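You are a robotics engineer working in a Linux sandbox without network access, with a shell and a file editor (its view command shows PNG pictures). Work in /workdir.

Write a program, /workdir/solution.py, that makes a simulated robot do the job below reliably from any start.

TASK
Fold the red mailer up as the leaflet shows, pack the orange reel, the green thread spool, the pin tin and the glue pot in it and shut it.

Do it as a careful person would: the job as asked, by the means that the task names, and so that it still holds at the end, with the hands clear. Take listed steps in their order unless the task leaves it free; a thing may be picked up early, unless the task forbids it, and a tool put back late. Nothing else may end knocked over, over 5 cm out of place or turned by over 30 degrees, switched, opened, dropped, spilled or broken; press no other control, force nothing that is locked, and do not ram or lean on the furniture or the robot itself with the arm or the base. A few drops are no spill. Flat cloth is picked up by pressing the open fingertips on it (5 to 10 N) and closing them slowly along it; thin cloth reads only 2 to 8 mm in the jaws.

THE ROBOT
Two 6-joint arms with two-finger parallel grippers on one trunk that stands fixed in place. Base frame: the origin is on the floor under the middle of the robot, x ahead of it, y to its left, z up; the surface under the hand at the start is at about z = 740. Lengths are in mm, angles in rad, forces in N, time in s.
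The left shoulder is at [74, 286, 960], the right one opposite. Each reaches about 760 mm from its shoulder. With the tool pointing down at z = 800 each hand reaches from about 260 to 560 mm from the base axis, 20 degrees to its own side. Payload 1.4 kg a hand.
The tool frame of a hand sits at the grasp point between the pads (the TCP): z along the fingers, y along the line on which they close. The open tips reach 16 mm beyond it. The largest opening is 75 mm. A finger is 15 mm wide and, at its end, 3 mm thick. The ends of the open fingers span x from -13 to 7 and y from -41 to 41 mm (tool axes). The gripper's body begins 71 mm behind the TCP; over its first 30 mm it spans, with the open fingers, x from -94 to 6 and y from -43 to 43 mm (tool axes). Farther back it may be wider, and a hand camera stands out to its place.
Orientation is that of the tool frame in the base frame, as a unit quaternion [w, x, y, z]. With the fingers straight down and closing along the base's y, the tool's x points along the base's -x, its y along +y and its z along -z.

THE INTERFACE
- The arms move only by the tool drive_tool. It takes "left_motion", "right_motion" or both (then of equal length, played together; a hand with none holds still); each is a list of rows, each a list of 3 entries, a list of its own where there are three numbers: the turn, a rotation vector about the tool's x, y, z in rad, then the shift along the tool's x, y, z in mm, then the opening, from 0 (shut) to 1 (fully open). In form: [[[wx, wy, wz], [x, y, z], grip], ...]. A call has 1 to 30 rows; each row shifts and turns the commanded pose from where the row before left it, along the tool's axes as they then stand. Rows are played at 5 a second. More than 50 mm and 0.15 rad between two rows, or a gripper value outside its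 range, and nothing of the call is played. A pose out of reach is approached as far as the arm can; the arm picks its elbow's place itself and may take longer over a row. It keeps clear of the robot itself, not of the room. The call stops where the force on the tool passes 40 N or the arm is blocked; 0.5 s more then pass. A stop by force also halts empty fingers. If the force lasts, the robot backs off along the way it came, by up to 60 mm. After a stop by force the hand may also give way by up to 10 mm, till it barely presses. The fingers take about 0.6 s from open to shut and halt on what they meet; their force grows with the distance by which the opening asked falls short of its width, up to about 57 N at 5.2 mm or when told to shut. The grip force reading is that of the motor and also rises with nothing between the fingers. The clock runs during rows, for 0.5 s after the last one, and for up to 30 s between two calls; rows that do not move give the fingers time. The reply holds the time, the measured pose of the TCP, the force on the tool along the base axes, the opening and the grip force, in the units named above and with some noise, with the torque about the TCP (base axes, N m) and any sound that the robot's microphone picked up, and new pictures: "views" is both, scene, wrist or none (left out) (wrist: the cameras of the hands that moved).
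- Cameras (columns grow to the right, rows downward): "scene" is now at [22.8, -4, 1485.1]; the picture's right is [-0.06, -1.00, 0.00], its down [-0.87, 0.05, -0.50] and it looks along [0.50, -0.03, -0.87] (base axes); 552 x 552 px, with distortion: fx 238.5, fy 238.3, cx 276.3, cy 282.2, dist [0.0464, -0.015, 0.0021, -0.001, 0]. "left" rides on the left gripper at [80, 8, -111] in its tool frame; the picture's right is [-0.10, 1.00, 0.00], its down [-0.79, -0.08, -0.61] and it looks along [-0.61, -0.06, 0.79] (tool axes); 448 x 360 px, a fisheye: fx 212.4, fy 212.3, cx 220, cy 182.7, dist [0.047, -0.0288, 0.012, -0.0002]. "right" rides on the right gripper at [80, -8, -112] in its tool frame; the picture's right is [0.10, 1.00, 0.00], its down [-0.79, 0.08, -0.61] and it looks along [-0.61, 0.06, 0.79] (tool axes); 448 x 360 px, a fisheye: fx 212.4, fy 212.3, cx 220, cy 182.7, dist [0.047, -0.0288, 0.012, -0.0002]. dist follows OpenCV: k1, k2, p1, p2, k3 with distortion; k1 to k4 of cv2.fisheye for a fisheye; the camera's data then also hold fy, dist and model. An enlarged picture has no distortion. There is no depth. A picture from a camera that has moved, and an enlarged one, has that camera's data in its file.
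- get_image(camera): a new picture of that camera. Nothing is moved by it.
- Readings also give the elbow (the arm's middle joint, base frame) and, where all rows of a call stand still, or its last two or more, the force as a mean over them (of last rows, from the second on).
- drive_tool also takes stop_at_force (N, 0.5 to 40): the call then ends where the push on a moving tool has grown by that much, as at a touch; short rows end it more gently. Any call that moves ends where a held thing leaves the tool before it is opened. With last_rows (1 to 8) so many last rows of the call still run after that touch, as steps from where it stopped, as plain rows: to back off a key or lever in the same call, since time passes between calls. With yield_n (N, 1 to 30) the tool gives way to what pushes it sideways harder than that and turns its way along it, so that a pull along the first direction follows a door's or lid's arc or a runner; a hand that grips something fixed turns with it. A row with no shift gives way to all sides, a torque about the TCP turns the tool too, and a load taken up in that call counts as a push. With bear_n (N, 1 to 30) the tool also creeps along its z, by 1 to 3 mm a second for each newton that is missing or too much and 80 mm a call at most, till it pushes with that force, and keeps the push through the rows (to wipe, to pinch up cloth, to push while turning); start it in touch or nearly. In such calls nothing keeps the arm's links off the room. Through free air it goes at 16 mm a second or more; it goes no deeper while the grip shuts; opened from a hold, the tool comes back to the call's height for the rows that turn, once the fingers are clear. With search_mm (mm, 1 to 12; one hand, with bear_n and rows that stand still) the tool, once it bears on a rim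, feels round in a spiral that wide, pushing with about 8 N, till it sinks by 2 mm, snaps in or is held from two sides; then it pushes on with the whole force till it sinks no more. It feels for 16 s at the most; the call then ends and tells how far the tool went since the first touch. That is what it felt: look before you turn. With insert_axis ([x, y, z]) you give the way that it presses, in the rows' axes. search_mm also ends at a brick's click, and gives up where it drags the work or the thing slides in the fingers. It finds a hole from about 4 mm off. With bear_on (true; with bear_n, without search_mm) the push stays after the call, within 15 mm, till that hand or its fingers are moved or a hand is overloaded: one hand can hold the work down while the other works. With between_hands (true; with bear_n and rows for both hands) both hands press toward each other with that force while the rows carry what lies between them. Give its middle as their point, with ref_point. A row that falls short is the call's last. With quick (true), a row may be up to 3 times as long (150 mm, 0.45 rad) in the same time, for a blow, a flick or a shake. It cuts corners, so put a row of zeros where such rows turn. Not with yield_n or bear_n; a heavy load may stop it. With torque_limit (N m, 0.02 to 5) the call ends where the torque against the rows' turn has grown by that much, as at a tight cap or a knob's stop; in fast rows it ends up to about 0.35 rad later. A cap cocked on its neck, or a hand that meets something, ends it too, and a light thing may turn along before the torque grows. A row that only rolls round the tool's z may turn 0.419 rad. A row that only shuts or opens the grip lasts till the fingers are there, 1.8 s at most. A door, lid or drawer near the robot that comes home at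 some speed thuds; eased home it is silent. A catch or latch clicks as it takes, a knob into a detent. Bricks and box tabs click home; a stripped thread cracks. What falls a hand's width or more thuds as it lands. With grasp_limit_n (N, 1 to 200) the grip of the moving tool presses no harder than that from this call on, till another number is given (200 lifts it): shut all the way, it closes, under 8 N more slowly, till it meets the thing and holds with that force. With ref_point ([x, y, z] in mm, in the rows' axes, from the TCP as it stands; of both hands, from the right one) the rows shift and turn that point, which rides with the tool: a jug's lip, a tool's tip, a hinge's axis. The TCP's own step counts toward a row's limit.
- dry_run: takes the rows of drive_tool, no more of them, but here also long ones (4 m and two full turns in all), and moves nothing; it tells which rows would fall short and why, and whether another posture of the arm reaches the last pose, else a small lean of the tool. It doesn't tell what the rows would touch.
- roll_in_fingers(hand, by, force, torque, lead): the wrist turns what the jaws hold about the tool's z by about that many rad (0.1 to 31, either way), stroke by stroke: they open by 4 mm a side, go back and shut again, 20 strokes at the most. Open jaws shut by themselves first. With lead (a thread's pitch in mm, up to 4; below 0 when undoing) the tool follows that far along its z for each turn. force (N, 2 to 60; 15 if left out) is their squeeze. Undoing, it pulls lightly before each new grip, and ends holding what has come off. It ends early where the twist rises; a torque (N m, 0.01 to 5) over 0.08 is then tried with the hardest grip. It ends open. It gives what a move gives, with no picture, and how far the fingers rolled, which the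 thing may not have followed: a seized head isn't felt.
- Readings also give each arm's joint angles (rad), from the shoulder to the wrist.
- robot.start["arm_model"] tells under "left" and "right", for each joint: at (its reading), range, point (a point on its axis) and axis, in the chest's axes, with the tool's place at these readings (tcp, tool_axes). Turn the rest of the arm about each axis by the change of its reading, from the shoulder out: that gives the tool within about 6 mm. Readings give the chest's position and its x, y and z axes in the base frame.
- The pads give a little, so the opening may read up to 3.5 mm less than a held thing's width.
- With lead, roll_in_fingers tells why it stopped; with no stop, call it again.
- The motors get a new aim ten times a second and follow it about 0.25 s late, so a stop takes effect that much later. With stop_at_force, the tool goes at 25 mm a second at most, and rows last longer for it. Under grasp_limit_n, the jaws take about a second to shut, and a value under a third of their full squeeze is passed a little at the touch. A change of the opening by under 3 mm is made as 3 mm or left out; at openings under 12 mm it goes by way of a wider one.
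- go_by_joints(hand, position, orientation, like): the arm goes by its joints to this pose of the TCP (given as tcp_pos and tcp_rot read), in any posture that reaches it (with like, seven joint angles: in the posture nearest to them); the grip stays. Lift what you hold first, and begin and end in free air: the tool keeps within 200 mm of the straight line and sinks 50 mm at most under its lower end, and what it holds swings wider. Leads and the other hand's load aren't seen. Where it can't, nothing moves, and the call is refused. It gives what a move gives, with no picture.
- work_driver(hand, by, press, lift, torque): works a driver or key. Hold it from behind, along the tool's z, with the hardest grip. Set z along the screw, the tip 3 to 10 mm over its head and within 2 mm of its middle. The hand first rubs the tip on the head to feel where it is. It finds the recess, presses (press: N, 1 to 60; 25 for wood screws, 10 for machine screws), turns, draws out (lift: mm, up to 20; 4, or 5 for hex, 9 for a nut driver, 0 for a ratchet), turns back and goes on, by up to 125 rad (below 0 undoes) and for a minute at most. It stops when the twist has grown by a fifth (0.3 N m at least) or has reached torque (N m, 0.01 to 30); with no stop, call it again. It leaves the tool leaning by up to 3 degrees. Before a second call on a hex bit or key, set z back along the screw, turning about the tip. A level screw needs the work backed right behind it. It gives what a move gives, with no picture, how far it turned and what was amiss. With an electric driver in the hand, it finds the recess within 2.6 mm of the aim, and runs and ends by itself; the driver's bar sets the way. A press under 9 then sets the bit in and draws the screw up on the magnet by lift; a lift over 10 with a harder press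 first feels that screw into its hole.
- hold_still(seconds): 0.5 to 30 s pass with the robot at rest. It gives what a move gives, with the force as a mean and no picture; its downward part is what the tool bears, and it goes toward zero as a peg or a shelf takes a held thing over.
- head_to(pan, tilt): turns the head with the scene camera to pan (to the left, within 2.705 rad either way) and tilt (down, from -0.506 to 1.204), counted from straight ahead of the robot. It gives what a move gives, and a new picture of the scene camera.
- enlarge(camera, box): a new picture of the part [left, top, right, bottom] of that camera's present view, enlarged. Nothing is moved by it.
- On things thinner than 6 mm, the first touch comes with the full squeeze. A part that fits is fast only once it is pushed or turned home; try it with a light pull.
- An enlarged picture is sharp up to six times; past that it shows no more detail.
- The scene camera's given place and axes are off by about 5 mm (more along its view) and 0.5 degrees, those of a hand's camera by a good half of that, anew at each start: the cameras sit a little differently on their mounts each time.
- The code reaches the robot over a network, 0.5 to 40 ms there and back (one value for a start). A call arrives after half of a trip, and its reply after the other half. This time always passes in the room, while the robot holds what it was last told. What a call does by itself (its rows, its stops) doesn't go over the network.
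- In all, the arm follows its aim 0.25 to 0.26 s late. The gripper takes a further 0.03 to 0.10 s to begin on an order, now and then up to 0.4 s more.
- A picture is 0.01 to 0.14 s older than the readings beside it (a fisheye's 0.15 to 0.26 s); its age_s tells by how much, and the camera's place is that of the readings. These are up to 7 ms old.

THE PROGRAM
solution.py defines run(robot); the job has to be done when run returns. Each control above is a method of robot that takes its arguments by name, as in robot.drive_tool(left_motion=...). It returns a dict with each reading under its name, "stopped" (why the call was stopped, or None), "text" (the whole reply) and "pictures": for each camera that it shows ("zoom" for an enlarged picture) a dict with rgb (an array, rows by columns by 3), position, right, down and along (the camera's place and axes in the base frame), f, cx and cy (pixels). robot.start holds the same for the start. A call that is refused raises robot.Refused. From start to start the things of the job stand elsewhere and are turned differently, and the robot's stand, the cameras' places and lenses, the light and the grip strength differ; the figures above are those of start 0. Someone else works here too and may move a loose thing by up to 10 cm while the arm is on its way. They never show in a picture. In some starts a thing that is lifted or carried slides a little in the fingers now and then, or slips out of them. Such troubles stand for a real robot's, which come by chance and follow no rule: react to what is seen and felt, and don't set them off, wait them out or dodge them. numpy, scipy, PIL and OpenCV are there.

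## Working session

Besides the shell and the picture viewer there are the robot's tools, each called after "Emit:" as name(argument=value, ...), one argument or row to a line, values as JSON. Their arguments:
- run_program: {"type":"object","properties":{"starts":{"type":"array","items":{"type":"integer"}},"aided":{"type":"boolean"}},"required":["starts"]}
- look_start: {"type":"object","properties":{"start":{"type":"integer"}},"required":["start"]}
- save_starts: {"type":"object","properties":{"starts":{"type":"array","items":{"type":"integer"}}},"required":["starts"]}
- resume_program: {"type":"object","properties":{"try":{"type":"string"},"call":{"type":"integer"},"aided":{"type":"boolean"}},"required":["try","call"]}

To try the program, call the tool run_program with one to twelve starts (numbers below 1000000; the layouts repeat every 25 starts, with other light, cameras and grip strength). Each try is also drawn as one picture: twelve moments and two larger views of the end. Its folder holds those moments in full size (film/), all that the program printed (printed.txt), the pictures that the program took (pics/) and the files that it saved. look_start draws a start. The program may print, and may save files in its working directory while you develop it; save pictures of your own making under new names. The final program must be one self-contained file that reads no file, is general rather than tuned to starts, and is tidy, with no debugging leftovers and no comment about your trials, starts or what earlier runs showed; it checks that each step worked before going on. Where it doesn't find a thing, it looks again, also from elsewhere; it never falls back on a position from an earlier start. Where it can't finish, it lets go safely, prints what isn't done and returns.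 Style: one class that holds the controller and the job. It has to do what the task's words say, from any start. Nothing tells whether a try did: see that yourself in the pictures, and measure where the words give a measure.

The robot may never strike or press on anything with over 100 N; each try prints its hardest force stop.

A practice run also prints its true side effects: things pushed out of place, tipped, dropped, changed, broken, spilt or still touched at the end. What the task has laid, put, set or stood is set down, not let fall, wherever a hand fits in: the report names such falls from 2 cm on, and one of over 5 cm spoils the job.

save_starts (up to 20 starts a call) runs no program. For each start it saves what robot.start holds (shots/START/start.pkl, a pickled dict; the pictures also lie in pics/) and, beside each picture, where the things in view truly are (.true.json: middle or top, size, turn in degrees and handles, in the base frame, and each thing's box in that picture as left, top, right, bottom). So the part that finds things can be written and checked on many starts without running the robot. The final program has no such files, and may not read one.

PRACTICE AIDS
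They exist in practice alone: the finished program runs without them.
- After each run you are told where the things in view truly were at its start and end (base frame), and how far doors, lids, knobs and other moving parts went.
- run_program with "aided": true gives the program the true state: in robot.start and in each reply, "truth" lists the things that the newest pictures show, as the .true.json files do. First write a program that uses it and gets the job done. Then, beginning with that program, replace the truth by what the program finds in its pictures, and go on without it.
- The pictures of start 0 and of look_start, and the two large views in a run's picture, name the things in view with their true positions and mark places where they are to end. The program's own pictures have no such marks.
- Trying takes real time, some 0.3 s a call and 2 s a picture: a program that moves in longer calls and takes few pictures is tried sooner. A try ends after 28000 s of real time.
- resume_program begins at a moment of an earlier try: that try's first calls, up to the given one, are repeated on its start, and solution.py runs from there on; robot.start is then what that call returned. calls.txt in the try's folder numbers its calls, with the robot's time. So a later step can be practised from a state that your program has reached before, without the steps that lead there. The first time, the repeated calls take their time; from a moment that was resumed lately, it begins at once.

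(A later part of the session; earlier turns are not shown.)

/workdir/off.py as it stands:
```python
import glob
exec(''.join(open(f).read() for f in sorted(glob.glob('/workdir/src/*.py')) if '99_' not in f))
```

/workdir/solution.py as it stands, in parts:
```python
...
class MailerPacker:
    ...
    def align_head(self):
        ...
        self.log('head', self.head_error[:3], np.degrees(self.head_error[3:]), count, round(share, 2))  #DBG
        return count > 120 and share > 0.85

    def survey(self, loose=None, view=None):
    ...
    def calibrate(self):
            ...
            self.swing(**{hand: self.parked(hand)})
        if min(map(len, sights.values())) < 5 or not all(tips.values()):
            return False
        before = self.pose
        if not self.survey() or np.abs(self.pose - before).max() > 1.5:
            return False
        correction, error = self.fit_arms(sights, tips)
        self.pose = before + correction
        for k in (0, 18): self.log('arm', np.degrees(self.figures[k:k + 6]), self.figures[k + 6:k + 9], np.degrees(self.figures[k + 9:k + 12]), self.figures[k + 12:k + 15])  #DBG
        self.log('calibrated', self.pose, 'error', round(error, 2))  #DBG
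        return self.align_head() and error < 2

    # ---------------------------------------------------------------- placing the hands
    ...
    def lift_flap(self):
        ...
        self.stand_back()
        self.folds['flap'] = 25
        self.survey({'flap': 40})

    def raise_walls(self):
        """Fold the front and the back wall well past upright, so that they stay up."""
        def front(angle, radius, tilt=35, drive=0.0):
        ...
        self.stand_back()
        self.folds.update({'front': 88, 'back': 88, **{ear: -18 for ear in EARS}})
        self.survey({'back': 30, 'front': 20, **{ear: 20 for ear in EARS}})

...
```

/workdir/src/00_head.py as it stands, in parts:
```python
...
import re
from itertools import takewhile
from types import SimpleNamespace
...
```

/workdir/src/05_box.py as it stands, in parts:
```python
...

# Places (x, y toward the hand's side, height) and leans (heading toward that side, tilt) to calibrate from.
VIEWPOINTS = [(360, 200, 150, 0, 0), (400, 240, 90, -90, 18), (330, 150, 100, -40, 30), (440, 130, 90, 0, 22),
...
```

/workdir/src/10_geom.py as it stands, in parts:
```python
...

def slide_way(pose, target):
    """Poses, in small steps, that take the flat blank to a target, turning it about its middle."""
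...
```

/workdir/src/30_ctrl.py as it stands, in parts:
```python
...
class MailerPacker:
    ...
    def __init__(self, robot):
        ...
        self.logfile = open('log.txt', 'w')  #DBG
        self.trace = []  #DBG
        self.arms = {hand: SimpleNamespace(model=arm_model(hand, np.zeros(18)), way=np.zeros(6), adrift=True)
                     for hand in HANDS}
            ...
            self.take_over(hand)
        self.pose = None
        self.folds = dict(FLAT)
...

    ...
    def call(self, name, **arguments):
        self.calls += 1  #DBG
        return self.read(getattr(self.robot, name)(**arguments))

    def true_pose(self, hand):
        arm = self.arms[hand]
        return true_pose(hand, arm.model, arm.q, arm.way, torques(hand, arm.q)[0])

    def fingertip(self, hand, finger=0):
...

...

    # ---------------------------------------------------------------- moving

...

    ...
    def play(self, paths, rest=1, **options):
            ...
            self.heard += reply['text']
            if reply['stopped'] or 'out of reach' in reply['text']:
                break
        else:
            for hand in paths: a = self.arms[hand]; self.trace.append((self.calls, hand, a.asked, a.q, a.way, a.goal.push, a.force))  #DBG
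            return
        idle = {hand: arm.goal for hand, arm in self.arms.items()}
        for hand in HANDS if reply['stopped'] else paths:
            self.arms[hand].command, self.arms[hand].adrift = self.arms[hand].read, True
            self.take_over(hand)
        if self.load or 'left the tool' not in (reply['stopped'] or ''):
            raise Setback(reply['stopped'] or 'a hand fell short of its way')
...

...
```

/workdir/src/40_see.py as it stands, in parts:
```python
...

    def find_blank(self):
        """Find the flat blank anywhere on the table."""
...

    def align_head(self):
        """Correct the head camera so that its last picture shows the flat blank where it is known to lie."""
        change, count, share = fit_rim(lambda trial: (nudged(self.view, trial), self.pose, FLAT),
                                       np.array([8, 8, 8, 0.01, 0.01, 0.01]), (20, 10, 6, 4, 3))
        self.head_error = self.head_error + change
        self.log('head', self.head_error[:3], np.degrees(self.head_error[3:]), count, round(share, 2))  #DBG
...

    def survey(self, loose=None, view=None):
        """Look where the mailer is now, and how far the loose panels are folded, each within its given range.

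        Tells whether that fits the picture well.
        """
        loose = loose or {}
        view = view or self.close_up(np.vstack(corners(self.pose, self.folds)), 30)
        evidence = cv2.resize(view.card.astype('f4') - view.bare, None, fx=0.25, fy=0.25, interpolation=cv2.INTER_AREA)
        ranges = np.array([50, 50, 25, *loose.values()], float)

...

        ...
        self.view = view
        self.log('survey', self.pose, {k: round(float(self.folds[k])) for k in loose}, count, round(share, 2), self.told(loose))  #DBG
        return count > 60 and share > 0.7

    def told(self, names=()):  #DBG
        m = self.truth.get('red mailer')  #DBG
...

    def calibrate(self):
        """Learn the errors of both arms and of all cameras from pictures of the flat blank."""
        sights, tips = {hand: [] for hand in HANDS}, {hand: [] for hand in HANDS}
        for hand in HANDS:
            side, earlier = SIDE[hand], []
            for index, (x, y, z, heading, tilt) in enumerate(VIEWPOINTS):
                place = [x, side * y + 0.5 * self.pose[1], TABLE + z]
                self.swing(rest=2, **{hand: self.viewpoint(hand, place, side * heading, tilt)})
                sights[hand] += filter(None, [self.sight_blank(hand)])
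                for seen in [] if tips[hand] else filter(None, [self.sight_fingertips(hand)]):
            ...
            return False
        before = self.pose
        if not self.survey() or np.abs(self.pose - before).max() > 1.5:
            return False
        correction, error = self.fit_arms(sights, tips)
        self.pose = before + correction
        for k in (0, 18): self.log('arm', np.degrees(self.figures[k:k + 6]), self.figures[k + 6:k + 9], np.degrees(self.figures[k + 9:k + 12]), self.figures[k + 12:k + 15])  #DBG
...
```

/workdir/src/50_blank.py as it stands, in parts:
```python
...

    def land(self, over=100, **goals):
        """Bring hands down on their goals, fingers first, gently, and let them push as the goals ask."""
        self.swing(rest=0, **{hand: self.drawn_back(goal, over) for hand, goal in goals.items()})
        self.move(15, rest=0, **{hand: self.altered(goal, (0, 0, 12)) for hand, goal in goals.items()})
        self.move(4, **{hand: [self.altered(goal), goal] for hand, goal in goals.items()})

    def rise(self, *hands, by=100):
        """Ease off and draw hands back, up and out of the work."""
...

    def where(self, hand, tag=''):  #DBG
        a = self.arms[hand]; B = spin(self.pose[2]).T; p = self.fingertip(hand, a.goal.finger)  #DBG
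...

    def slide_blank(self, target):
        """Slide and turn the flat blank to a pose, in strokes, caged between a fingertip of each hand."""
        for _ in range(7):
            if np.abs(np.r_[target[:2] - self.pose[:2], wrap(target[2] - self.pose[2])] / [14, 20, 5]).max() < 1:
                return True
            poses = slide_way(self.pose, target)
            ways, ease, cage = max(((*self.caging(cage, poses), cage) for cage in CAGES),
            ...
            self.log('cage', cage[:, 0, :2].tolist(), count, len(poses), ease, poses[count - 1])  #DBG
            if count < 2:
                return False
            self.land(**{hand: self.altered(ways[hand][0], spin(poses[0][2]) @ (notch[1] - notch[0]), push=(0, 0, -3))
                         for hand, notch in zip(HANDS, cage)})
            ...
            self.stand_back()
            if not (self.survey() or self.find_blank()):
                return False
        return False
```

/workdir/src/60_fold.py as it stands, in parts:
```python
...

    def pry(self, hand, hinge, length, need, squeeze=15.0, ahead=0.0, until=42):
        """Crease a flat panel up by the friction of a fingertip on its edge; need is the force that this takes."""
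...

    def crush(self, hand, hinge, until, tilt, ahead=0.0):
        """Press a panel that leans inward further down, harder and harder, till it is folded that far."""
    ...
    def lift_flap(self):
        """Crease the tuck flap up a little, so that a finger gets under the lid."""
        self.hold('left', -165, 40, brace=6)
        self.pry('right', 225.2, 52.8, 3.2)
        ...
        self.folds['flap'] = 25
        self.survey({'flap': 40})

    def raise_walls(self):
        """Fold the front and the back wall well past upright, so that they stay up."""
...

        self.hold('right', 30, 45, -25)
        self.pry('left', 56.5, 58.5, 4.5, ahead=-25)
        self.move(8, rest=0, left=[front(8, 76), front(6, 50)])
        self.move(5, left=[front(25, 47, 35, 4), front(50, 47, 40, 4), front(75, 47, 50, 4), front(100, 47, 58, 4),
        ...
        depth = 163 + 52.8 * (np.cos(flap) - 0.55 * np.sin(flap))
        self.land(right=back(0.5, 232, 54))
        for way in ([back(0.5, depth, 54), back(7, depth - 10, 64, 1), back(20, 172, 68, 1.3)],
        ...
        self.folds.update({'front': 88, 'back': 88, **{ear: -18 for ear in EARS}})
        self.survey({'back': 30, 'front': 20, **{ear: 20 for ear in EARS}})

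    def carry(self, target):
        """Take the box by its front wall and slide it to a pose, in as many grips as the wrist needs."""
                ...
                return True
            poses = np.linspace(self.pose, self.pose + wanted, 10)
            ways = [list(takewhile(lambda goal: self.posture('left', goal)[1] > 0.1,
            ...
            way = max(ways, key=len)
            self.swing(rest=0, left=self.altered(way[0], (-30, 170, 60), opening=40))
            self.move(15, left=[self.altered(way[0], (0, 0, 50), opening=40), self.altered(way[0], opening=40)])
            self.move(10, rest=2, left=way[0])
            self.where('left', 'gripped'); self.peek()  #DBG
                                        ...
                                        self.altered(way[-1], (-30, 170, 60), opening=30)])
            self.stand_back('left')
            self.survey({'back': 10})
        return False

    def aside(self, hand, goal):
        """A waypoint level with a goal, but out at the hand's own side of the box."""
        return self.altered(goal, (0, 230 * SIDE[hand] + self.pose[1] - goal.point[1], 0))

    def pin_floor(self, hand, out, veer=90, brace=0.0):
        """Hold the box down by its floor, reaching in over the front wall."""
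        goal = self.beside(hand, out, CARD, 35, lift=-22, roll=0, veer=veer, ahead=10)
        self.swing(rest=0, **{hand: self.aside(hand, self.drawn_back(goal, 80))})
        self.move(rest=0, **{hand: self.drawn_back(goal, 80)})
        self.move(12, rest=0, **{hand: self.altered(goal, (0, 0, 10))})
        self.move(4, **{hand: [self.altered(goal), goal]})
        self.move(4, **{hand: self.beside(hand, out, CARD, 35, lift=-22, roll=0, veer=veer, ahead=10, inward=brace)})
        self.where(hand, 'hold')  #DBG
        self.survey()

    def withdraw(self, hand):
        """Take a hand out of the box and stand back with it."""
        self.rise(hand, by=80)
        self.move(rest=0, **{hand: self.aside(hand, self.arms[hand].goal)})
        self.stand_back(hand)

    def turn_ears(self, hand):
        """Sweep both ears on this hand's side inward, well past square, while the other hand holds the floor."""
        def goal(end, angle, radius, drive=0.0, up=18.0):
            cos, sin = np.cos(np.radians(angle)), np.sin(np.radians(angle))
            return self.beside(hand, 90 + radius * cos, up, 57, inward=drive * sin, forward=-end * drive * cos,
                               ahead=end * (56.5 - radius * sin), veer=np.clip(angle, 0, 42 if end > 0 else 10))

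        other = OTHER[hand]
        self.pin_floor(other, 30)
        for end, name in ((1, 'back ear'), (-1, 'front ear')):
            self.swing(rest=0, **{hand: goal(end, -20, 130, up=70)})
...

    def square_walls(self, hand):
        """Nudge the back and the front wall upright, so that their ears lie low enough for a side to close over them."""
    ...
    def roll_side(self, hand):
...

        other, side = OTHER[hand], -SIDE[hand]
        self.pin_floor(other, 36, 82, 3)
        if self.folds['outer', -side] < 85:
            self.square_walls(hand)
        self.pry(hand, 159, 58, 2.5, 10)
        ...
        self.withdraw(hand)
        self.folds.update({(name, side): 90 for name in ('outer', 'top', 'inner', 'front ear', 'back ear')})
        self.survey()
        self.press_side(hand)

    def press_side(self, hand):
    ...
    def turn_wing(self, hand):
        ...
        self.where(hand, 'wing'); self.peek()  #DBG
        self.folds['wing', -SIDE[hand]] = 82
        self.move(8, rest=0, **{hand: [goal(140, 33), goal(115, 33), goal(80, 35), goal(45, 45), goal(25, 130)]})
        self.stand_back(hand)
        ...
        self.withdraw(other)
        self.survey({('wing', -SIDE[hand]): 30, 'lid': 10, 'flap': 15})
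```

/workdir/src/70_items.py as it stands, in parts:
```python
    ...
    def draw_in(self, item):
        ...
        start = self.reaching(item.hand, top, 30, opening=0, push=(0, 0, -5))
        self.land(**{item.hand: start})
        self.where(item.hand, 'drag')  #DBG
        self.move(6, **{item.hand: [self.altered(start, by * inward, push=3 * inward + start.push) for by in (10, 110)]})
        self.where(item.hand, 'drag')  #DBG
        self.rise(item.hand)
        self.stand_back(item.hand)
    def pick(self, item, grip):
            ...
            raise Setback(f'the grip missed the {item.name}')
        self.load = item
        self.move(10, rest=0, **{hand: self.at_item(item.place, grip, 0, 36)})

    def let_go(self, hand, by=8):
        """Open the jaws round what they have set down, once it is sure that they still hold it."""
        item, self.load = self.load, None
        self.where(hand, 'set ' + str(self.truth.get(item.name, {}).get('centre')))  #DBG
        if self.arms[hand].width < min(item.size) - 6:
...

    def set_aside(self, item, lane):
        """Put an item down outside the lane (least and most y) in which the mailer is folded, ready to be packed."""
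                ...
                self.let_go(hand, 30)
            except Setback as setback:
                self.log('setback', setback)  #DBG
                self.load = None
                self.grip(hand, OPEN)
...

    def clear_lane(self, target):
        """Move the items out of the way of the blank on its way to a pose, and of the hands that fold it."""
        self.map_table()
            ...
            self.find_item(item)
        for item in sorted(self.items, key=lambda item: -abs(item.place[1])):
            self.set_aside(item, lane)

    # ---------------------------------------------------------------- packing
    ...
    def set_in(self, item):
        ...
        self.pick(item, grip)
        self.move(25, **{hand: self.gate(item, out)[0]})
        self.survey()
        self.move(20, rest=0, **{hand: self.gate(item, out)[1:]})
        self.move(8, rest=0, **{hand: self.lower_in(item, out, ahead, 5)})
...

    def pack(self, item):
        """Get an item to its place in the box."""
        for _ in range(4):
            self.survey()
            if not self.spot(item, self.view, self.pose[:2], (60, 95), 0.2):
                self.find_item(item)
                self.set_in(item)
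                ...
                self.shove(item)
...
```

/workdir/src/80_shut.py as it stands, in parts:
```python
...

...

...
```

```bash
cd /workdir && python3 - <<'EOF'
def sub(p,a,b,n=1):
    s=open(p).read(); assert a in s,(p,a); open(p,'w').write(s.replace(a,b) if n==0 else s.replace(a,b,n))
def between(p,a,b,new):
    s=open(p).read(); i=s.index(a); k=s.index(b,i) if b else len(s); open(p,'w').write(s[:i]+new+s[k:])

sub('src/05_box.py',"# Places (x, y toward","""# The poses (x, y, yaw) in which the mailer is worked on.
LID_RIGHT, LID_AWAY = np.array([400.0, 30.0, 180.0]), np.array([410.0, 0.0, -90.0])

# Places (x, y toward""")
sub('src/10_geom.py',"def slide_way(",'''def off_by(pose, target, tolerance):
    """Whether a pose differs from a target by more than the tolerance in x, y or yaw."""
    return np.abs(np.r_[target[:2] - pose[:2], wrap(target[2] - pose[2])] / tolerance).max() > 1


def slide_way(''')

# controller
sub('src/30_ctrl.py',"        return self.read(getattr(self.robot, name)(**arguments))","""        try:
            return self.read(getattr(self.robot, name)(**arguments))
        except self.robot.Refused as refusal:
            for hand in HANDS:
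                self.cast_off(hand)
            raise Setback(str(refusal)) from refusal""")
sub('src/30_ctrl.py',"    # ---------------------------------------------------------------- moving",'''    def cast_off(self, hand):
        """Note that the robot no longer has the command that was reckoned for this hand."""
        self.arms[hand].command, self.arms[hand].adrift = self.arms[hand].read, True
        self.take_over(hand)

    # ---------------------------------------------------------------- moving''')
sub('src/30_ctrl.py',"""            if reply['stopped'] or 'out of reach' in reply['text']:
                break
""","""            shortfall = max(map(float, re.findall(r'short by ([\\d.]+) mm', reply['text'])), default=-1)
            if reply['stopped'] or shortfall > 8:
                break
            for hand in paths:
                self.arms[hand].adrift |= shortfall >= 0
""")
sub('src/30_ctrl.py',"""            self.arms[hand].command, self.arms[hand].adrift = self.arms[hand].read, True
            self.take_over(hand)
        if self.load""","""            self.cast_off(hand)
        if self.load""")
sub('src/30_ctrl.py',"            for hand in paths: a = self.arms[hand]; self.trace.append((self.calls, hand, a.asked, a.q, a.way, a.goal.push, a.force))  #DBG\n","")
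sub('src/30_ctrl.py',"        self.trace = []  #DBG\n","")

# seeing
between('src/40_see.py',"    def find_blank","    def align_head",'''    def find_mailer(self):
        """Find the mailer anywhere on the table."""
        view = self.overview()
        grid = table_grid((480, 0), (420, 700), 4, CARD)
        _, labels, stats, _ = cv2.connectedComponentsWithStats(laid_on(grid, view, view.card))
        if stats[1:, cv2.CC_STAT_AREA].max(initial=0) < 800:
            raise Setback('the mailer is not to be seen')
        middle = grid[labels == 1 + stats[1:, cv2.CC_STAT_AREA].argmax()].mean(0)
        poses = [np.r_[(middle - spin(yaw) @ MIDDLE)[:2], yaw] for yaw in range(-180, 180, 3)]
        self.pose = max(poses, key=lambda pose: (silhouette(view, pose, self.folds) * (view.card - 0.5)).sum())

''')
sub('src/40_see.py',"    def survey(self, loose=None, view=None):\n        \"\"\"Look where the mailer is now, and how far the loose panels are folded, each within its given range.\n\n        Tells whether that fits the picture well.\n        \"\"\"\n        loose = loose or {}\n        view = view or self.close_up(np.vstack(corners(self.pose, self.folds)), 30)\n",
'''    def fit_mailer(self, view, loose):
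        """Fit the mailer's pose, and the folds of the loose panels within their given ranges, to a view.

        Tells which share of the mailer the view then belies.
        """
''')
between('src/40_see.py',"        self.log('survey'","    def told",'''        mask = silhouette(view, self.pose, self.folds) > 0
        belied = (view.bare[mask].sum() + 1) / ((view.card | view.bare)[mask].sum() + 1)
        self.log('survey', self.pose, {k: round(float(self.folds[k])) for k in loose}, count, round(share, 2), round(belied, 3), self.told(loose))  #DBG
        return belied

    def survey(self, loose=None):
        """Look where the mailer is now and how far the loose panels are folded; search for it if it is gone."""
        for look in range(4):
            before = self.pose
            belied = self.fit_mailer(self.close_up(np.vstack(corners(self.pose, self.folds)), 30), loose or {})
            if belied < 0.3 and not off_by(self.pose, before, (30, 30, 12)):
                return
            if belied >= 0.3 and look < 3:
                self.find_mailer()
        raise Setback('the mailer cannot be made out')

    def gauge(self, name, least, most):
        """Measure one fold in the last view of the mailer."""
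        self.folds[name], pale = fold_angle(self.view, self.pose, self.folds, name, np.arange(least, most, 1.5))
        self.log('gauge', name, self.folds[name], round(pale, 2))  #DBG
        return self.folds[name]

    def make_sure(self):
        """Make sure that the mailer still lies where the hands are heading for."""
        before = self.pose
        self.survey()
        if off_by(self.pose, before, (9, 9, 4)):
            raise Setback('the mailer has moved')

''')
sub('src/40_see.py',"""        before = self.pose
        if not self.survey() or np.abs(self.pose - before).max() > 1.5:
            return False
""","""        before = self.pose
        self.survey()
        if off_by(self.pose, before, (1.5, 1.5, 1.5)):
            return False
""")
sub('src/40_see.py',"    def calibrate(self):\n        \"\"\"Learn the errors of both arms and of all cameras from pictures of the flat blank.\"\"\"\n",
'''    def calibrate(self):
        """Find the flat blank, and learn the errors of both arms and of all cameras from pictures of it."""
        self.call('head_to', pan=0, tilt=1.0)
        self.stand_back()
        self.find_mailer()
        self.survey()
        if not self.align_head():
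            return False
''')
sub('src/40_see.py',"""        change, count, share = fit_rim(lambda trial: (nudged(self.view, trial), self.pose, FLAT),
                                       np.array([8, 8, 8, 0.01, 0.01, 0.01]), (20, 10, 6, 4, 3))
""","""        change, count, share = fit_rim(lambda trial: (nudged(self.view, trial), self.pose, FLAT),
                                       np.array([8, 8, 8, 0.01, 0.01, 0.01]), (20, 10, 6, 4, 3))
""")

# blank
sub('src/50_blank.py',"""    def slide_blank(self, target):
        \"\"\"Slide and turn the flat blank to a pose, in strokes, caged between a fingertip of each hand.\"\"\"
        for _ in range(7):
            if np.abs(np.r_[target[:2] - self.pose[:2], wrap(target[2] - self.pose[2])] / [14, 20, 5]).max() < 1:
                return True
            poses = slide_way(self.pose, target)""","""    def slide_blank(self):
        \"\"\"Slide and turn the flat blank to where it is creased, in strokes, caged between a fingertip of each hand.\"\"\"
        for _ in range(6):
            self.survey()
            if not off_by(self.pose, LID_RIGHT, (14, 20, 5)):
                return True
            poses = slide_way(self.pose, LID_RIGHT)""")
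sub('src/50_blank.py',"""            if not (self.survey() or self.find_blank()):
                return False
""","")
sub('src/50_blank.py',"""        self.move(15, rest=0, **{hand: self.altered(goal, (0, 0, 12)) for hand, goal in goals.items()})
""","""        self.move(15, rest=0, **{hand: self.altered(goal, (0, 0, 12)) for hand, goal in goals.items()})
        if check:
            self.make_sure()
""")
sub('src/50_blank.py',"def land(self, over=100, **goals):","def land(self, over=100, check=True, **goals):")
sub('src/50_blank.py',"    def where(self",'''    def aside(self, hand, goal):
        """A waypoint level with a goal, but out at the hand's own side of the mailer."""
        return self.altered(goal, (0, SIDE[hand] * max(0, 230 + SIDE[hand] * (self.pose[1] - goal.point[1])), 0))

    def withdraw(self, hand):
        """Take a hand out of the box and stand back with it."""
        self.rise(hand, by=80)
        self.move(rest=0, **{hand: self.aside(hand, self.arms[hand].goal)})
        self.stand_back(hand)

    def retreat(self):
        """After a setback: set down what is held, let go and stand back with both hands."""
        for hand in HANDS * 3:
            arm = self.arms[hand]
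            try:
                if self.load and self.load.hand == hand:
                    self.put_back()
                if np.linalg.norm(self.fingertip(hand) - self.parked(hand).point) > 30:
                    arm.goal = stop(self.fingertip(hand), arm.goal.tool, arm.goal.opening) if arm.adrift else arm.goal
                    if arm.width > 1:
                        self.grip(hand, min(arm.width + 25, OPEN))
                    self.withdraw(hand)
            except Setback as setback:
                self.log('!! in retreat', setback)  #DBG
                continue

    def where(self''')
sub('src/50_blank.py',"                    arm.goal = stop(self.fingertip(hand), arm.goal.tool, arm.goal.opening) if arm.adrift else arm.goal\n","")
sub('src/50_blank.py',"            except Setback as setback:\n                self.log('!! in retreat', setback)  #DBG\n","            except Setback:\n                self.log('!! in retreat')  #DBG\n")
between('src/60_fold.py',"    def aside(","    def pin_floor","")
between('src/60_fold.py',"    def withdraw(","    def turn_ears","")

between('src/60_fold.py',"    def pry(","    def crush",'''    def pry(self, hand, hinge, length, need, squeeze=15.0, ahead=0.0):
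        """Crease a flat panel up by the friction of a fingertip on its edge; need is the force that this takes.

        Where the tip slips off early, the edge stays a little raised, and the next bite gets under it.
        """
        def goal(angle, squeeze, drive, radius=length - 2):
            return self.on_arc(hand, (hinge, 2), angle, radius, 15, squeeze, drive, opening=24, finger=1, ahead=ahead)

        for _ in range(4):
            self.land(60, False, **{hand: goal(-2, 0, -1.5, length + 7)})
            self.move(1.2, rest=0, **{hand: goal(-2, 4, -1.5)})
            self.move(3, rest=0, **{hand: goal(-2, squeeze, -2)})
            self.move(3, **{hand: [goal(2, squeeze, need / 2), goal(12, squeeze, need)]})
            angle = 0
            for _ in range(7):
                reached = self.polar(hand, (hinge, 2), 1)[0]
                self.where(hand, f'pry {reached:.0f} {self.polar(hand, (hinge, 2), 1)[1]:.1f}' + self.told())  #DBG
                if reached > angle + 33:
                    break
                angle = reached
                if angle > 42:
                    break
                self.move(4, **{hand: goal(angle + 13, squeeze * np.interp(angle, [10, 40], [0.93, 0.67]), need + 1.2)})
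            self.move(5, **{hand: [goal(min(reached, angle + 13), 0, need), goal(max(angle, 20), 0, 0, length + 8),
                                   goal(20, 0, 0, length + 22)]})
            if angle > 28:
                return
        raise Setback('the edge of the card cannot be lifted')

''')
sub('src/60_fold.py',"""        self.hold('left', -165, 40, brace=6)""","""        if not self.slide_blank():
            return False
        self.hold('left', -165, 40, brace=6)""")
sub('src/60_fold.py',"        self.survey({'flap': 40})\n","        self.survey({'flap': 40})\n        return self.folds['flap'] > 9\n")
sub('src/60_fold.py',"""        self.hold('right', 30, 45, -25)
        self.pry('left', 56.5, 58.5, 4.5, ahead=-25)
""","""        if not (self.carry(LID_RIGHT, (20, 25, 6)) if self.folds['front'] > 70 else self.slide_blank()):
            return False
        self.hold('right', 30, 45, -25)
        if self.folds['front'] < 15:
            self.pry('left', 56.5, 58.5, 4.5, ahead=-25)
        else:
            self.land(60, False, left=front(8, 76))
""")
sub('src/60_fold.py',"        self.land(right=back(0.5, 232, 54))","        self.land(check=False, right=back(0.5, 232, 54))")
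sub('src/60_fold.py',"""        self.survey({'back': 30, 'front': 20, **{ear: 20 for ear in EARS}})
""","""        self.survey({'back': 30, 'front': 20, **{ear: 20 for ear in EARS}})
        return min(self.folds['front'], self.folds['back']) > 60
""")
between('src/60_fold.py',"    def carry(","            poses = np.linspace",'''    def carry(self, target=LID_AWAY, tolerance=(15, 18, 5)):
        """Take the box by its front wall and slide it to a pose, in as many grips as the wrist needs."""
        def grip(pose, roll):
            return stop(on_table(pose, [0, -56.5, 30]), pointing(pose[2], 0, roll), 0)

        for _ in range(5):
            self.survey({'back': 10})
            if not off_by(self.pose, target, tolerance):
                return True
            wanted = np.r_[target[:2] - self.pose[:2], wrap(target[2] - self.pose[2])]
''')
sub('src/60_fold.py',"""            self.swing(rest=0, left=self.altered(way[0], (-30, 170, 60), opening=40))
            self.move(15, left=[self.altered(way[0], (0, 0, 50), opening=40), self.altered(way[0], opening=40)])
""","""            if len(way) < 2:
                break
            self.swing(rest=0, left=self.altered(way[0], (-30, 170, 60), opening=50))
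            self.move(15, left=self.altered(way[0], (0, 0, 50), opening=50))
            self.make_sure()
            self.move(15, left=self.altered(way[0], opening=50))
""")
sub('src/60_fold.py',"""            self.stand_back('left')
            self.survey({'back': 10})
""","""            self.stand_back('left')
""")
sub('src/60_fold.py',"""        self.move(rest=0, **{hand: self.drawn_back(goal, 80)})
        self.move(12, rest=0,""","""        self.move(**{hand: self.drawn_back(goal, 80)})
        self.make_sure()
        self.move(12, rest=0,""")
sub('src/60_fold.py',"""        self.where(hand, 'hold')  #DBG
        self.survey()
""","""        self.where(hand, 'hold')  #DBG
        self.make_sure()
""")
between('src/60_fold.py',"        other = OTHER[hand]\n        self.pin_floor(other, 30)\n        for end, name","    def square_walls",'''        if not self.carry():
            return False
        other, ears = OTHER[hand], {1: ('back ear', -SIDE[hand]), -1: ('front ear', -SIDE[hand])}
        self.pin_floor(other, 30)
        for end in [end for end, ear in ears.items() if self.folds[ear] < 83]:
            self.swing(rest=0, **{hand: goal(end, -20, 130, up=70)})
            self.move(15, rest=0, **{hand: [goal(end, -45, 90), goal(end, -70, 54)]})
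            self.follow(hand, [goal(end, angle, np.interp(angle, [44, 88], [42, 36]), np.clip(angle / 20 + 1, 0, 1.5),
                                    np.interp(angle, [44, 108], [11, 18]))
                               for angle in (-45, -22, 0, 22, 44, 66, 88, 108, 126, 140, 150, 156 + 2 * end)])
            self.where(hand, 'ear'); self.peek()  #DBG
            self.folds[ears[end]] = 88
            self.move(8, rest=0, **{hand: [goal(end, 125, 34, up=30), goal(end, 85, 30, up=42), goal(end, 50, 35, up=48),
                                           goal(end, 10, 130, up=80)]})
            self.where(hand, 'left' + self.told())  #DBG
        self.stand_back(hand)
        self.withdraw(other)
        self.survey({'back': 12})
        self.gauge('front', 65, 105)
        return min([self.gauge(ear, -50, 115) for ear in ears.values()]) >= 83

''')
sub('src/60_fold.py',"""        other, side = OTHER[hand], -SIDE[hand]
        self.pin_floor(other, 36, 82, 3)
        if self.folds['outer', -side] < 85:
""","""        if not self.carry():
            return False
        other, side = OTHER[hand], -SIDE[hand]
        walls = {(name, side): 45 for name in ('outer', 'top', 'inner')}
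        self.pin_floor(other, 36, 82, 3)
        if min(self.folds['front'], self.folds['back']) < 87:
""")
sub('src/60_fold.py',"""        self.folds.update({(name, side): 90 for name in ('outer', 'top', 'inner', 'front ear', 'back ear')})
        self.survey()
        self.press_side(hand)
""","""        self.folds.update(dict.fromkeys(walls, 90))
        self.survey(walls)
        if self.folds['outer', side] < 78:
            return False
        self.folds.update(dict.fromkeys([*walls, ('front ear', side), ('back ear', side), 'front', 'back'], 90))
        self.press_side(hand)
        return True
""")
sub('src/60_fold.py',"""        other = OTHER[hand]
        self.pin_floor(other, 30)
        self.swing(rest=0, **{hand: goal(-18, 120)})""","""        if not self.carry():
            return False
        other, wing = OTHER[hand], ('wing', -SIDE[hand])
        self.pin_floor(other, 30)
        self.swing(rest=0, **{hand: goal(-18, 120)})""")
sub('src/60_fold.py',"        self.folds['wing', -SIDE[hand]] = 82\n","        self.folds[wing] = 82\n")
sub('src/60_fold.py',"        self.survey({('wing', -SIDE[hand]): 30, 'lid': 10, 'flap': 15})","        self.survey({wing: 30, 'lid': 10, 'flap': 15})\n        return self.folds[wing] > 82")

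# items
sub('src/70_items.py',"        self.land(**{item.hand: start})","        self.land(check=False, **{item.hand: start})")
sub('src/70_items.py',"        self.load = item\n","        self.load = SimpleNamespace(item=item, hand=hand, grip=grip, place=item.place)\n")
sub('src/70_items.py',"        item, self.load = self.load, None\n","        item, self.load = self.load.item, None\n")
between('src/70_items.py',"    def set_aside(","    def clear_lane",'''    def put_down(self, place, grip):
        """Set the held item down on the table."""
        item, hand = self.load.item, self.load.hand
        self.move(25, rest=0, **{hand: self.at_item(place, grip, 0, 36)})
        self.move(6, **{hand: self.at_item(place, grip, 0)})
        item.place = np.r_[place[:2], TABLE + item.size[2] / 2]
        self.let_go(hand, 30)

    def put_back(self):
        """Take the held item back to where it was picked up, unless it is lost."""
        hand = self.load.hand
        if self.arms[hand].width < min(self.load.item.size) - 6:
            self.load = None
            return
        if abs(self.fingertip(hand)[1] - self.pose[1]) < 150 and self.folds['front'] > 45:
            lifted = self.altered(self.arms[hand].goal, (-20, 0, TABLE + 95 - self.fingertip(hand)[2]), opening=0)
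            self.move(12, rest=0, **{hand: [lifted, self.aside(hand, lifted)]})
        self.put_down(self.load.place, self.load.grip)

    def parking(self, item, grip, edge):
        """A free place beyond the lane's edge for an item, and how to hold it there to leave it ready for packing."""
        spots = self.room[(SIDE[item.hand] * (self.room[:, 1] - edge) > 0) & (self.room[:, 0] > 380)]
        for other in self.items:
            if other is not item:
                spots = spots[np.linalg.norm((spots - other.place)[:, :2], axis=1) > 105]
        if len(spots) == 0:
            raise Setback(f'there is no room for the {item.name}')
        place = min(spots, key=lambda spot: np.hypot(spot[0] - 410, 2 * (spot[1] - edge)))
        oblong = item.size[0] > item.size[1]

        def merit(down):
            askew = abs(wrap(2 * (down.heading - grip.turned + 90))) / 8 if oblong else abs(down.heading) / 40
            return min(self.ease_of(item, place, down), 12) - askew

        return place, max((SimpleNamespace(**{**vars(grip), 'heading': heading}) for heading in range(-120, 121, 10)),
                          key=merit)

    def set_aside(self, item, lane):
        """Get an item out of the lane (least and most y) in which the mailer is folded, ready to be packed."""
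        hand, side = item.hand, SIDE[item.hand]
        edge = lane[side > 0] + side * item.size[0] / 2
        for _ in range(5):
            self.find_item(item)
            if side * (item.place[1] - edge) > -12 and any(grip.ease > 8 for grip in self.grips_on(item, True)):
                return True
            grips = self.grips_on(item, False)
            if grips:
                place, down = self.parking(item, grips[0], edge)
                self.log('aside', item.name, vars(grips[0]), place, down.heading)  #DBG
                self.pick(item, grips[0])
                self.put_down(place, down)
            else:
                self.draw_in(item)
            self.rise(hand, by=60)
            self.stand_back(hand)
        return False

''')
sub('src/70_items.py',"""        self.where(item.hand, 'drag')  #DBG
        self.rise(item.hand)
        self.stand_back(item.hand)
""","""        self.where(item.hand, 'drag')  #DBG
""")
sub('src/70_items.py',"def clear_lane(self, target):","def clear_lane(self):")
sub('src/70_items.py',"on its way to a pose, and","on its way to where it is creased, and")
sub('src/70_items.py',"slide_way(self.pose, target)","slide_way(self.pose, LID_RIGHT)")
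sub('src/70_items.py',"""        for item in sorted(self.items, key=lambda item: -abs(item.place[1])):
            self.set_aside(item, lane)
""","""        return all([self.set_aside(item, lane) for item in sorted(self.items, key=lambda item: -abs(item.place[1]))])
""")
sub('src/70_items.py',"""        self.move(25, **{hand: self.gate(item, out)[0]})
        self.survey()
""","""        self.move(25, **{hand: self.gate(item, out)[0]})
        self.make_sure()
""")
between('src/70_items.py',"    def pack(",None,'''    def pack(self, item):
        """Get an item to its place in the box."""
        for _ in range(5):
            if not self.carry():
                break
            if not self.spot(item, self.view, self.pose[:2], (60, 95), 0.2):
                if not self.set_aside(item, (-200, 200)):
                    break
                self.set_in(item)
            elif abs(self.inside(item)[0] - item.stowed) > 7:
                self.shove(item)
            else:
                return True
        return False
''')
between('src/80_shut.py',"    def view_lid",None,'''    def view_lid(self):
        """Look from the side how far the lid and its flap are folded."""
        self.survey({'lid': 50})
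        pose = self.pose
        self.swing(rest=2, right=self.beside('right', 160, 95, 45, OPEN, ahead=45, veer=0))
        self.fit_mailer(self.hand_view('right'), {'lid': 50, 'flap': 45})
        self.pose = pose
        self.stand_back('right')

    def shut(self):
        """Shut the lid, with its wings inside the side walls and its flap inside the front wall."""
        if self.folds['lid'] < 20 and not self.carry():
            return False
        self.survey({'lid': 10, 'flap': 20})
        self.tuck_flap()
        self.press_lid()
        self.folds.update(lid=90, flap=90)
        self.view_lid()
        return self.folds['lid'] > 84
''')
open('src/99_run.py','w').write('''
    # ---------------------------------------------------------------- the job

    def achieve(self, step):
        """Take a step till it tells that it has worked, standing back and looking anew after each setback."""
        for _ in range(4):
            try:
                if step():
                    return True
                self.log('== failed', self.told())  #DBG
            except Setback as setback:
                print('Setback:', setback)
                self.log('== SETBACK', setback); self.peek('==')  #DBG
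                self.retreat()
            if globals().get('ONCE') or self.folds['outer', 1] % 90 > 12 or self.folds['outer', -1] % 90 > 12: break  #DBG
        return False

    def run(self):
        steps = [('finding the mailer', self.calibrate),
                 ('making room for it', self.clear_lane),
                 ('sliding it into place', self.slide_blank),
                 ('creasing the tuck flap', self.lift_flap),
                 ('raising the front and back walls', self.raise_walls),
                 ('turning the box', self.carry)]
        for what, step in (('turning in the {} ears', self.turn_ears), ('rolling the {} side', self.roll_side),
                           ('folding the {} wing', self.turn_wing)):
            steps += [(what.format(hand), partial(step, hand)) for hand in HANDS[::-1]]
        steps += [(f'packing the {item.name}', partial(self.pack, item)) for item in self.items]
        steps.append(('shutting the lid', self.shut))
        names = 'cal lane B flap walls A ears1 ears side1 sides wing1 wings tin reel pot spool shut'.split()  #DBG
        for index, (_, step) in enumerate(steps):
            if index <= names.index(getattr(self, 'stage', 'cal')) and hasattr(self, 'stage') and self.skip: continue  #DBG
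            self.skip = False  #DBG
            if not self.achieve(step):
                print('Not done:', ', '.join(what for what, _ in steps[index:]))
                return
            self.stage = names[index]; self.log('==', self.stage, self.told()); self.checkpoint(self.stage)  #DBG
            if self.stage == globals().get('LAST'): return  #DBG
        print('The mailer is folded, packed and shut.')


def run(robot):
    if 'STATE' in globals(): j = MailerPacker(robot); j.restore(); j.skip = True; return j.run()  #DBG
    MailerPacker(robot).run()
''')
sub('src/00_head.py',"from itertools","from functools import partial\nfrom itertools")
EOF
cat > mk.sh <<'EOF'
#!/bin/bash
# ./mk.sh [checkpoint.pkl|-] [extra python line] [experiment.py]: builds solution.py from src/
cd /workdir
cat src/*.py $3 > solution.py
echo "$2" >> solution.py
if [ -n "$1" ] && [ "$1" != - ]; then python3 -c "
import base64,zlib,pickle,sys
b=open('$1','rb').read(); open('solution.py','a').write('\nSTATE=%r\n'%base64.b64encode(zlib.compress(b))); print('resume at call',pickle.loads(b)['calls'])"; fi
python3 -c "import ast;ast.parse(open('/workdir/solution.py').read())"
python3 -m pyflakes solution.py 2>/dev/null | head
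EOF
sed -i "s/ if '99_' not in f//" off.py; ./mk.sh; grep -n "find_blank\|self.survey(.*hand_view\|survey() or\|not self.survey" src/*; grep -n "def " src/60_fold.py
```

```text
4:    def beside(self, hand, out, up, tilt, opening=0.0, finger=0, inward=0.0, lift=0.0, ahead=0.0, roll=90, veer=0,
16:    def on_arc(self, hand, hinge, angle, radius, tilt, squeeze=0.0, drive=0.0, **options):
22:    def polar(self, hand, hinge, finger=0):
28:    def pry(self, hand, hinge, length, need, squeeze=15.0, ahead=0.0):
33:        def goal(angle, squeeze, drive, radius=length - 2):
57:    def crush(self, hand, hinge, until, tilt, ahead=0.0):
66:    def hold(self, hand, out, tilt, ahead=0.0, brace=3.0):
71:    def lift_flap(self):
83:    def raise_walls(self):
85:        def front(angle, radius, tilt=35, drive=0.0):
88:        def back(angle, radius, tilt, drive=0.0):
125:    def carry(self, target=LID_AWAY, tolerance=(15, 18, 5)):
127:        def grip(pose, roll):
155:    def pin_floor(self, hand, out, veer=90, brace=0.0):
167:    def turn_ears(self, hand):
169:        def goal(end, angle, radius, drive=0.0, up=18.0):
195:    def square_walls(self, hand):
197:        def back(out, ahead, forward=0.0):
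200:        def front(out, up, ahead, forward=0.0):
216:    def roll_side(self, hand):
218:        def arc(height, angle, radius, opening=0, drive=1.0, pull=0.0):
222:        def astride(out, up, tilt, opening):
261:    def press_side(self, hand):
263:        def goal(up, press=0):
275:    def turn_wing(self, hand):
277:        def goal(angle, radius, drive=0.0):
```

```bash
cd /workdir && cat > ed.py <<'EOF'
def sub(p,a,b,n=1):
    p=__import__('glob').glob(f'/workdir/src/{p}*')[0]
    s=open(p).read(); assert a in s,(p,a); open(p,'w').write(s.replace(a,b) if n==0 else s.replace(a,b,n))
def between(p,a,b,new):
    p=__import__('glob').glob(f'/workdir/src/{p}*')[0]
    s=open(p).read(); i=s.index(a); k=s.index(b,i) if b else len(s); open(p,'w').write(s[:i]+new+s[k:])
EOF
python3 - <<'EOF'
exec(open('/workdir/ed.py').read())
sub('50',"""                return True
            poses = slide_way""","""                return
            poses = slide_way""")
sub('50',"""            if count < 2:
                return False
""","""            if count < 2:
                break
""")
sub('50',"""            self.stand_back()
        return False""","""            self.stand_back()
        raise Setback('the blank does not come into place')""")
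sub('60',"""        if not self.slide_blank():
            return False
""","""        self.slide_blank()
""")
sub('60',"""        self.folds['flap'] = 25
        self.survey({'flap': 40})
""","""        self.folds['flap'] = 25

    def flap_is_up(self):
        self.survey({'flap': 40})
""")
sub('60',"""        if not (self.carry(LID_RIGHT, (20, 25, 6)) if self.folds['front'] > 70 else self.slide_blank()):
            return False
""","""        if self.folds['front'] > 70:
            self.carry(LID_RIGHT)
        elif self.folds['front'] < 15:
            self.slide_blank()
""")
sub('60',"""        self.folds.update({'front': 88, 'back': 88, **{ear: -18 for ear in EARS}})
""","""        self.folds.update({'front': 88, 'back': 88, **{ear: -25 for ear in EARS}})

    def walls_are_up(self):
""")
sub('60',"self.survey({'back': 30, 'front': 20,","self.survey({'back': 40, 'front': 40,")
sub('60',"def carry(self, target=LID_AWAY, tolerance=(15, 18, 5)):","def carry(self, target=LID_AWAY):")
sub('60',"""            if not off_by(self.pose, target, tolerance):
                return True
""","""            if not off_by(self.pose, target, (15, 20, 5)):
                return
""")
sub('60',"""            self.stand_back('left')
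        return False
""","""            self.stand_back('left')
        raise Setback('the box does not come into place')
""")
sub('60',"""        if not self.carry():
            return False
""","""        self.carry()
""",0)
sub('60',"""        self.survey({'back': 12})
        self.gauge('front', 65, 105)
        return min([self.gauge(ear, -50, 115) for ear in ears.values()]) >= 83
""","""
    def ears_are_in(self, hand):
        self.survey({'back': 12})
        self.gauge('front', 65, 105)
        return min([self.gauge((ear, -SIDE[hand]), -50, 115) for ear in ('front ear', 'back ear')]) >= 83
""")
sub('60',"        walls = {(name, side): 45 for name in ('outer', 'top', 'inner')}\n","")
between('60',"        self.folds.update(dict.fromkeys(walls, 90))","    def press_side","""        self.folds.update({(name, side): 90 for name in ('outer', 'top', 'inner')})
        if self.side_stands(hand):
            self.press_side(hand)

    def side_stands(self, hand):
        side = -SIDE[hand]
        self.survey({(name, side): 45 for name in ('outer', 'top', 'inner')})
        if self.folds['outer', side] < 78:
            return False
        self.folds.update({(name, side): 90 for name in ('outer', 'top', 'inner', 'front ear', 'back ear')},
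                          front=90, back=90)
        return True

""")
sub('60',"""        self.withdraw(hand)
        self.survey()

    def turn_wing""","""        self.withdraw(hand)

    def turn_wing""")
sub('60',"        self.survey({wing: 30, 'lid': 10, 'flap': 15})\n","""
    def wing_is_in(self, hand):
        wing = 'wing', -SIDE[hand]
        self.survey({wing: 30, 'lid': 10, 'flap': 15})
""")
sub('60',"        other, wing = OTHER[hand], ('wing', -SIDE[hand])\n","        other = OTHER[hand]\n")
sub('60',"        self.folds[wing] = 82\n","        self.folds['wing', -SIDE[hand]] = 82\n")
sub('70',"""                return True
            grips =""","""                return
            grips =""")
sub('70',"""            self.stand_back(hand)
        return False
""","""            self.stand_back(hand)
        raise Setback(f'the {item.name} cannot be set aside')
""")
sub('70',"""        return all([self.set_aside(item, lane) for item in sorted(self.items, key=lambda item: -abs(item.place[1]))])
""","""        for item in sorted(self.items, key=lambda item: -abs(item.place[1])):
            self.set_aside(item, lane)
""")
between('70',"        for _ in range(5):\n            if not self.carry()",None,"""        for _ in range(5):
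            self.carry()
            if not self.spot(item, self.view, self.pose[:2], (60, 95), 0.2):
                self.set_aside(item, (-200, 200))
                self.set_in(item)
            elif abs(self.inside(item)[0] - item.stowed) > 7:
                self.shove(item)
            else:
                return
        raise Setback(f'the {item.name} does not come to its place in the box')
""")
between('80',"    def view_lid",None,'''    def shut(self):
        """Shut the lid, with its wings inside the side walls and its flap inside the front wall."""
        if self.folds['lid'] < 20:
            self.carry()
            self.survey({'lid': 10, 'flap': 20})
        self.tuck_flap()
        self.press_lid()
        self.folds.update(lid=90, flap=90)

    def is_shut(self):
        """Look from above and from the side how far the lid and its flap are folded."""
        self.survey({'lid': 50})
        pose = self.pose
        self.swing(rest=2, right=self.beside('right', 160, 95, 45, OPEN, ahead=45, veer=0))
        self.fit_mailer(self.hand_view('right'), {'lid': 50, 'flap': 45})
        self.pose = pose
        self.stand_back('right')
        return self.folds['lid'] > 84
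''')
sub('40',"""        if not self.align_head():
            return False
""","""        self.align_head()
""")
sub('40',"        return count > 120 and share > 0.85\n","        if count < 120 or share < 0.85:\n            raise Setback('the blank does not show clearly from the head')\n")
sub('40',"""        if min(map(len, sights.values())) < 5 or not all(tips.values()):
            return False
        before = self.pose
        self.survey()
        if off_by(self.pose, before, (1.5, 1.5, 1.5)):
            return False
""","""        if min(map(len, sights.values())) < 5 or not all(tips.values()):
            raise Setback('the hands see too little of the blank')
        before = self.pose
        self.make_sure((1.5, 1.5, 1))
""")
sub('40',"        return self.align_head() and error < 2\n","        self.align_head()\n        if error > 2:\n            raise Setback('the pictures from the hands do not agree')\n")
sub('40',"def make_sure(self):","def make_sure(self, tolerance=(9, 9, 4)):")
sub('40',"if off_by(self.pose, before, (9, 9, 4)):","if off_by(self.pose, before, tolerance):")
open('/workdir/src/99_run.py','w').write('''
    # ---------------------------------------------------------------- the job

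    def achieve(self, act, check):
        """Take a step till it has worked, standing back after each setback. A step without a check checks itself."""
        for _ in range(4):
            try:
                try:
                    act()
                    if not check:
                        return True
                except Setback as setback:
                    print('Setback:', setback)
                    self.log('== SETBACK', setback); self.peek('==')  #DBG
                    self.retreat()
                if check and check():
                    return True
                self.log('== failed', self.told())  #DBG
            except Setback as setback:
                print('Setback:', setback)
                self.log('== SETBACK2', setback)  #DBG
                self.retreat()
            if globals().get('ONCE') or any(12 < self.folds['outer', s] < 85 for s in (1, -1)): break  #DBG
        return False

    def steps(self):
        """The steps of the job: what each does, how, and how it is checked."""
        steps = [('finding the mailer', self.calibrate, None),
                 ('making room for it', self.clear_lane, None),
                 ('creasing the tuck flap', self.lift_flap, self.flap_is_up),
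                 ('raising the front and back walls', self.raise_walls, self.walls_are_up)]
        for what, act, check in (('turning in the {} ears', self.turn_ears, self.ears_are_in),
                                 ('rolling the {} side', self.roll_side, self.side_stands),
                                 ('folding the {} wing', self.turn_wing, self.wing_is_in)):
            steps += [(what.format(hand), partial(act, hand), partial(check, hand)) for hand in HANDS[::-1]]
        steps += [(f'packing the {item.name}', partial(self.pack, item), None) for item in self.items]
        return steps + [('shutting the lid', self.shut, self.is_shut)]

    def run(self):
        steps = self.steps()
        names = 'cal lane flap walls ears1 ears side1 sides wing1 wings tin reel pot spool shut'.split()  #DBG
        for index, (_, act, check) in enumerate(steps):
            if hasattr(self, 'stage') and index <= names.index(self.stage): continue  #DBG
            if not self.achieve(act, check):
                print('Not done:', ', '.join(step[0] for step in steps[index:]))
                return
            self.stage = names[index]; self.log('==', self.stage, self.told()); self.checkpoint(self.stage)  #DBG
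            if self.stage == globals().get('LAST'): return  #DBG
        print('The mailer is folded, packed and shut.')


def run(robot):
    if 'STATE' in globals(): j = MailerPacker(robot); j.restore(); return j.run()  #DBG
    MailerPacker(robot).run()
''')
sub('50',"            self.stand_back()\n        raise Setback('the blank","            self.stand_back()\n        raise Setback('the blank")
sub('60',"        self.slide_blank()\n        self.hold('left'","        self.slide_blank()\n        self.hold('left'")
EOF
./mk.sh; python3 -c "
import ast,builtins
src=open('/workdir/solution.py').read(); t=ast.parse(src)
cls=[n for n in t.body if isinstance(n,ast.ClassDef) and n.name=='MailerPacker'][0]
meth={n.name for n in cls.body if isinstance(n,ast.FunctionDef)}
sets={n.attr for n in ast.walk(cls) if isinstance(n,ast.Attribute) and isinstance(n.ctx,ast.Store)}
print({n.attr for n in ast.walk(cls) if isinstance(n,ast.Attribute) and isinstance(n.value,ast.Name) and n.value.id=='self'}-meth-sets)
print('unused',{m for m in meth if src.count('.'+m)==0})
"; sed -n '/def retreat/,/def where/p' src/50_blank.py
```

```text
set()
unused {'__init__'}
    def retreat(self):
        """After a setback: set down what is held, let go and stand back with both hands."""
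        for hand in HANDS * 3:
            arm = self.arms[hand]
            try:
                if self.load and self.load.hand == hand:
                    self.put_back()
                if np.linalg.norm(self.fingertip(hand) - self.parked(hand).point) > 30:
                    if arm.width > 1:
                        self.grip(hand, min(arm.width + 25, OPEN))
                    self.withdraw(hand)
            except Setback:
                self.log('!! in retreat')  #DBG
                continue

    def where(self, hand, tag=''):  #DBG
```

```bash
cd /workdir && sed -i 's/        self.pose = None/        self.pose = np.zeros(3)/' src/30_ctrl.py && ./mk.sh
```

```text
(no output)
```

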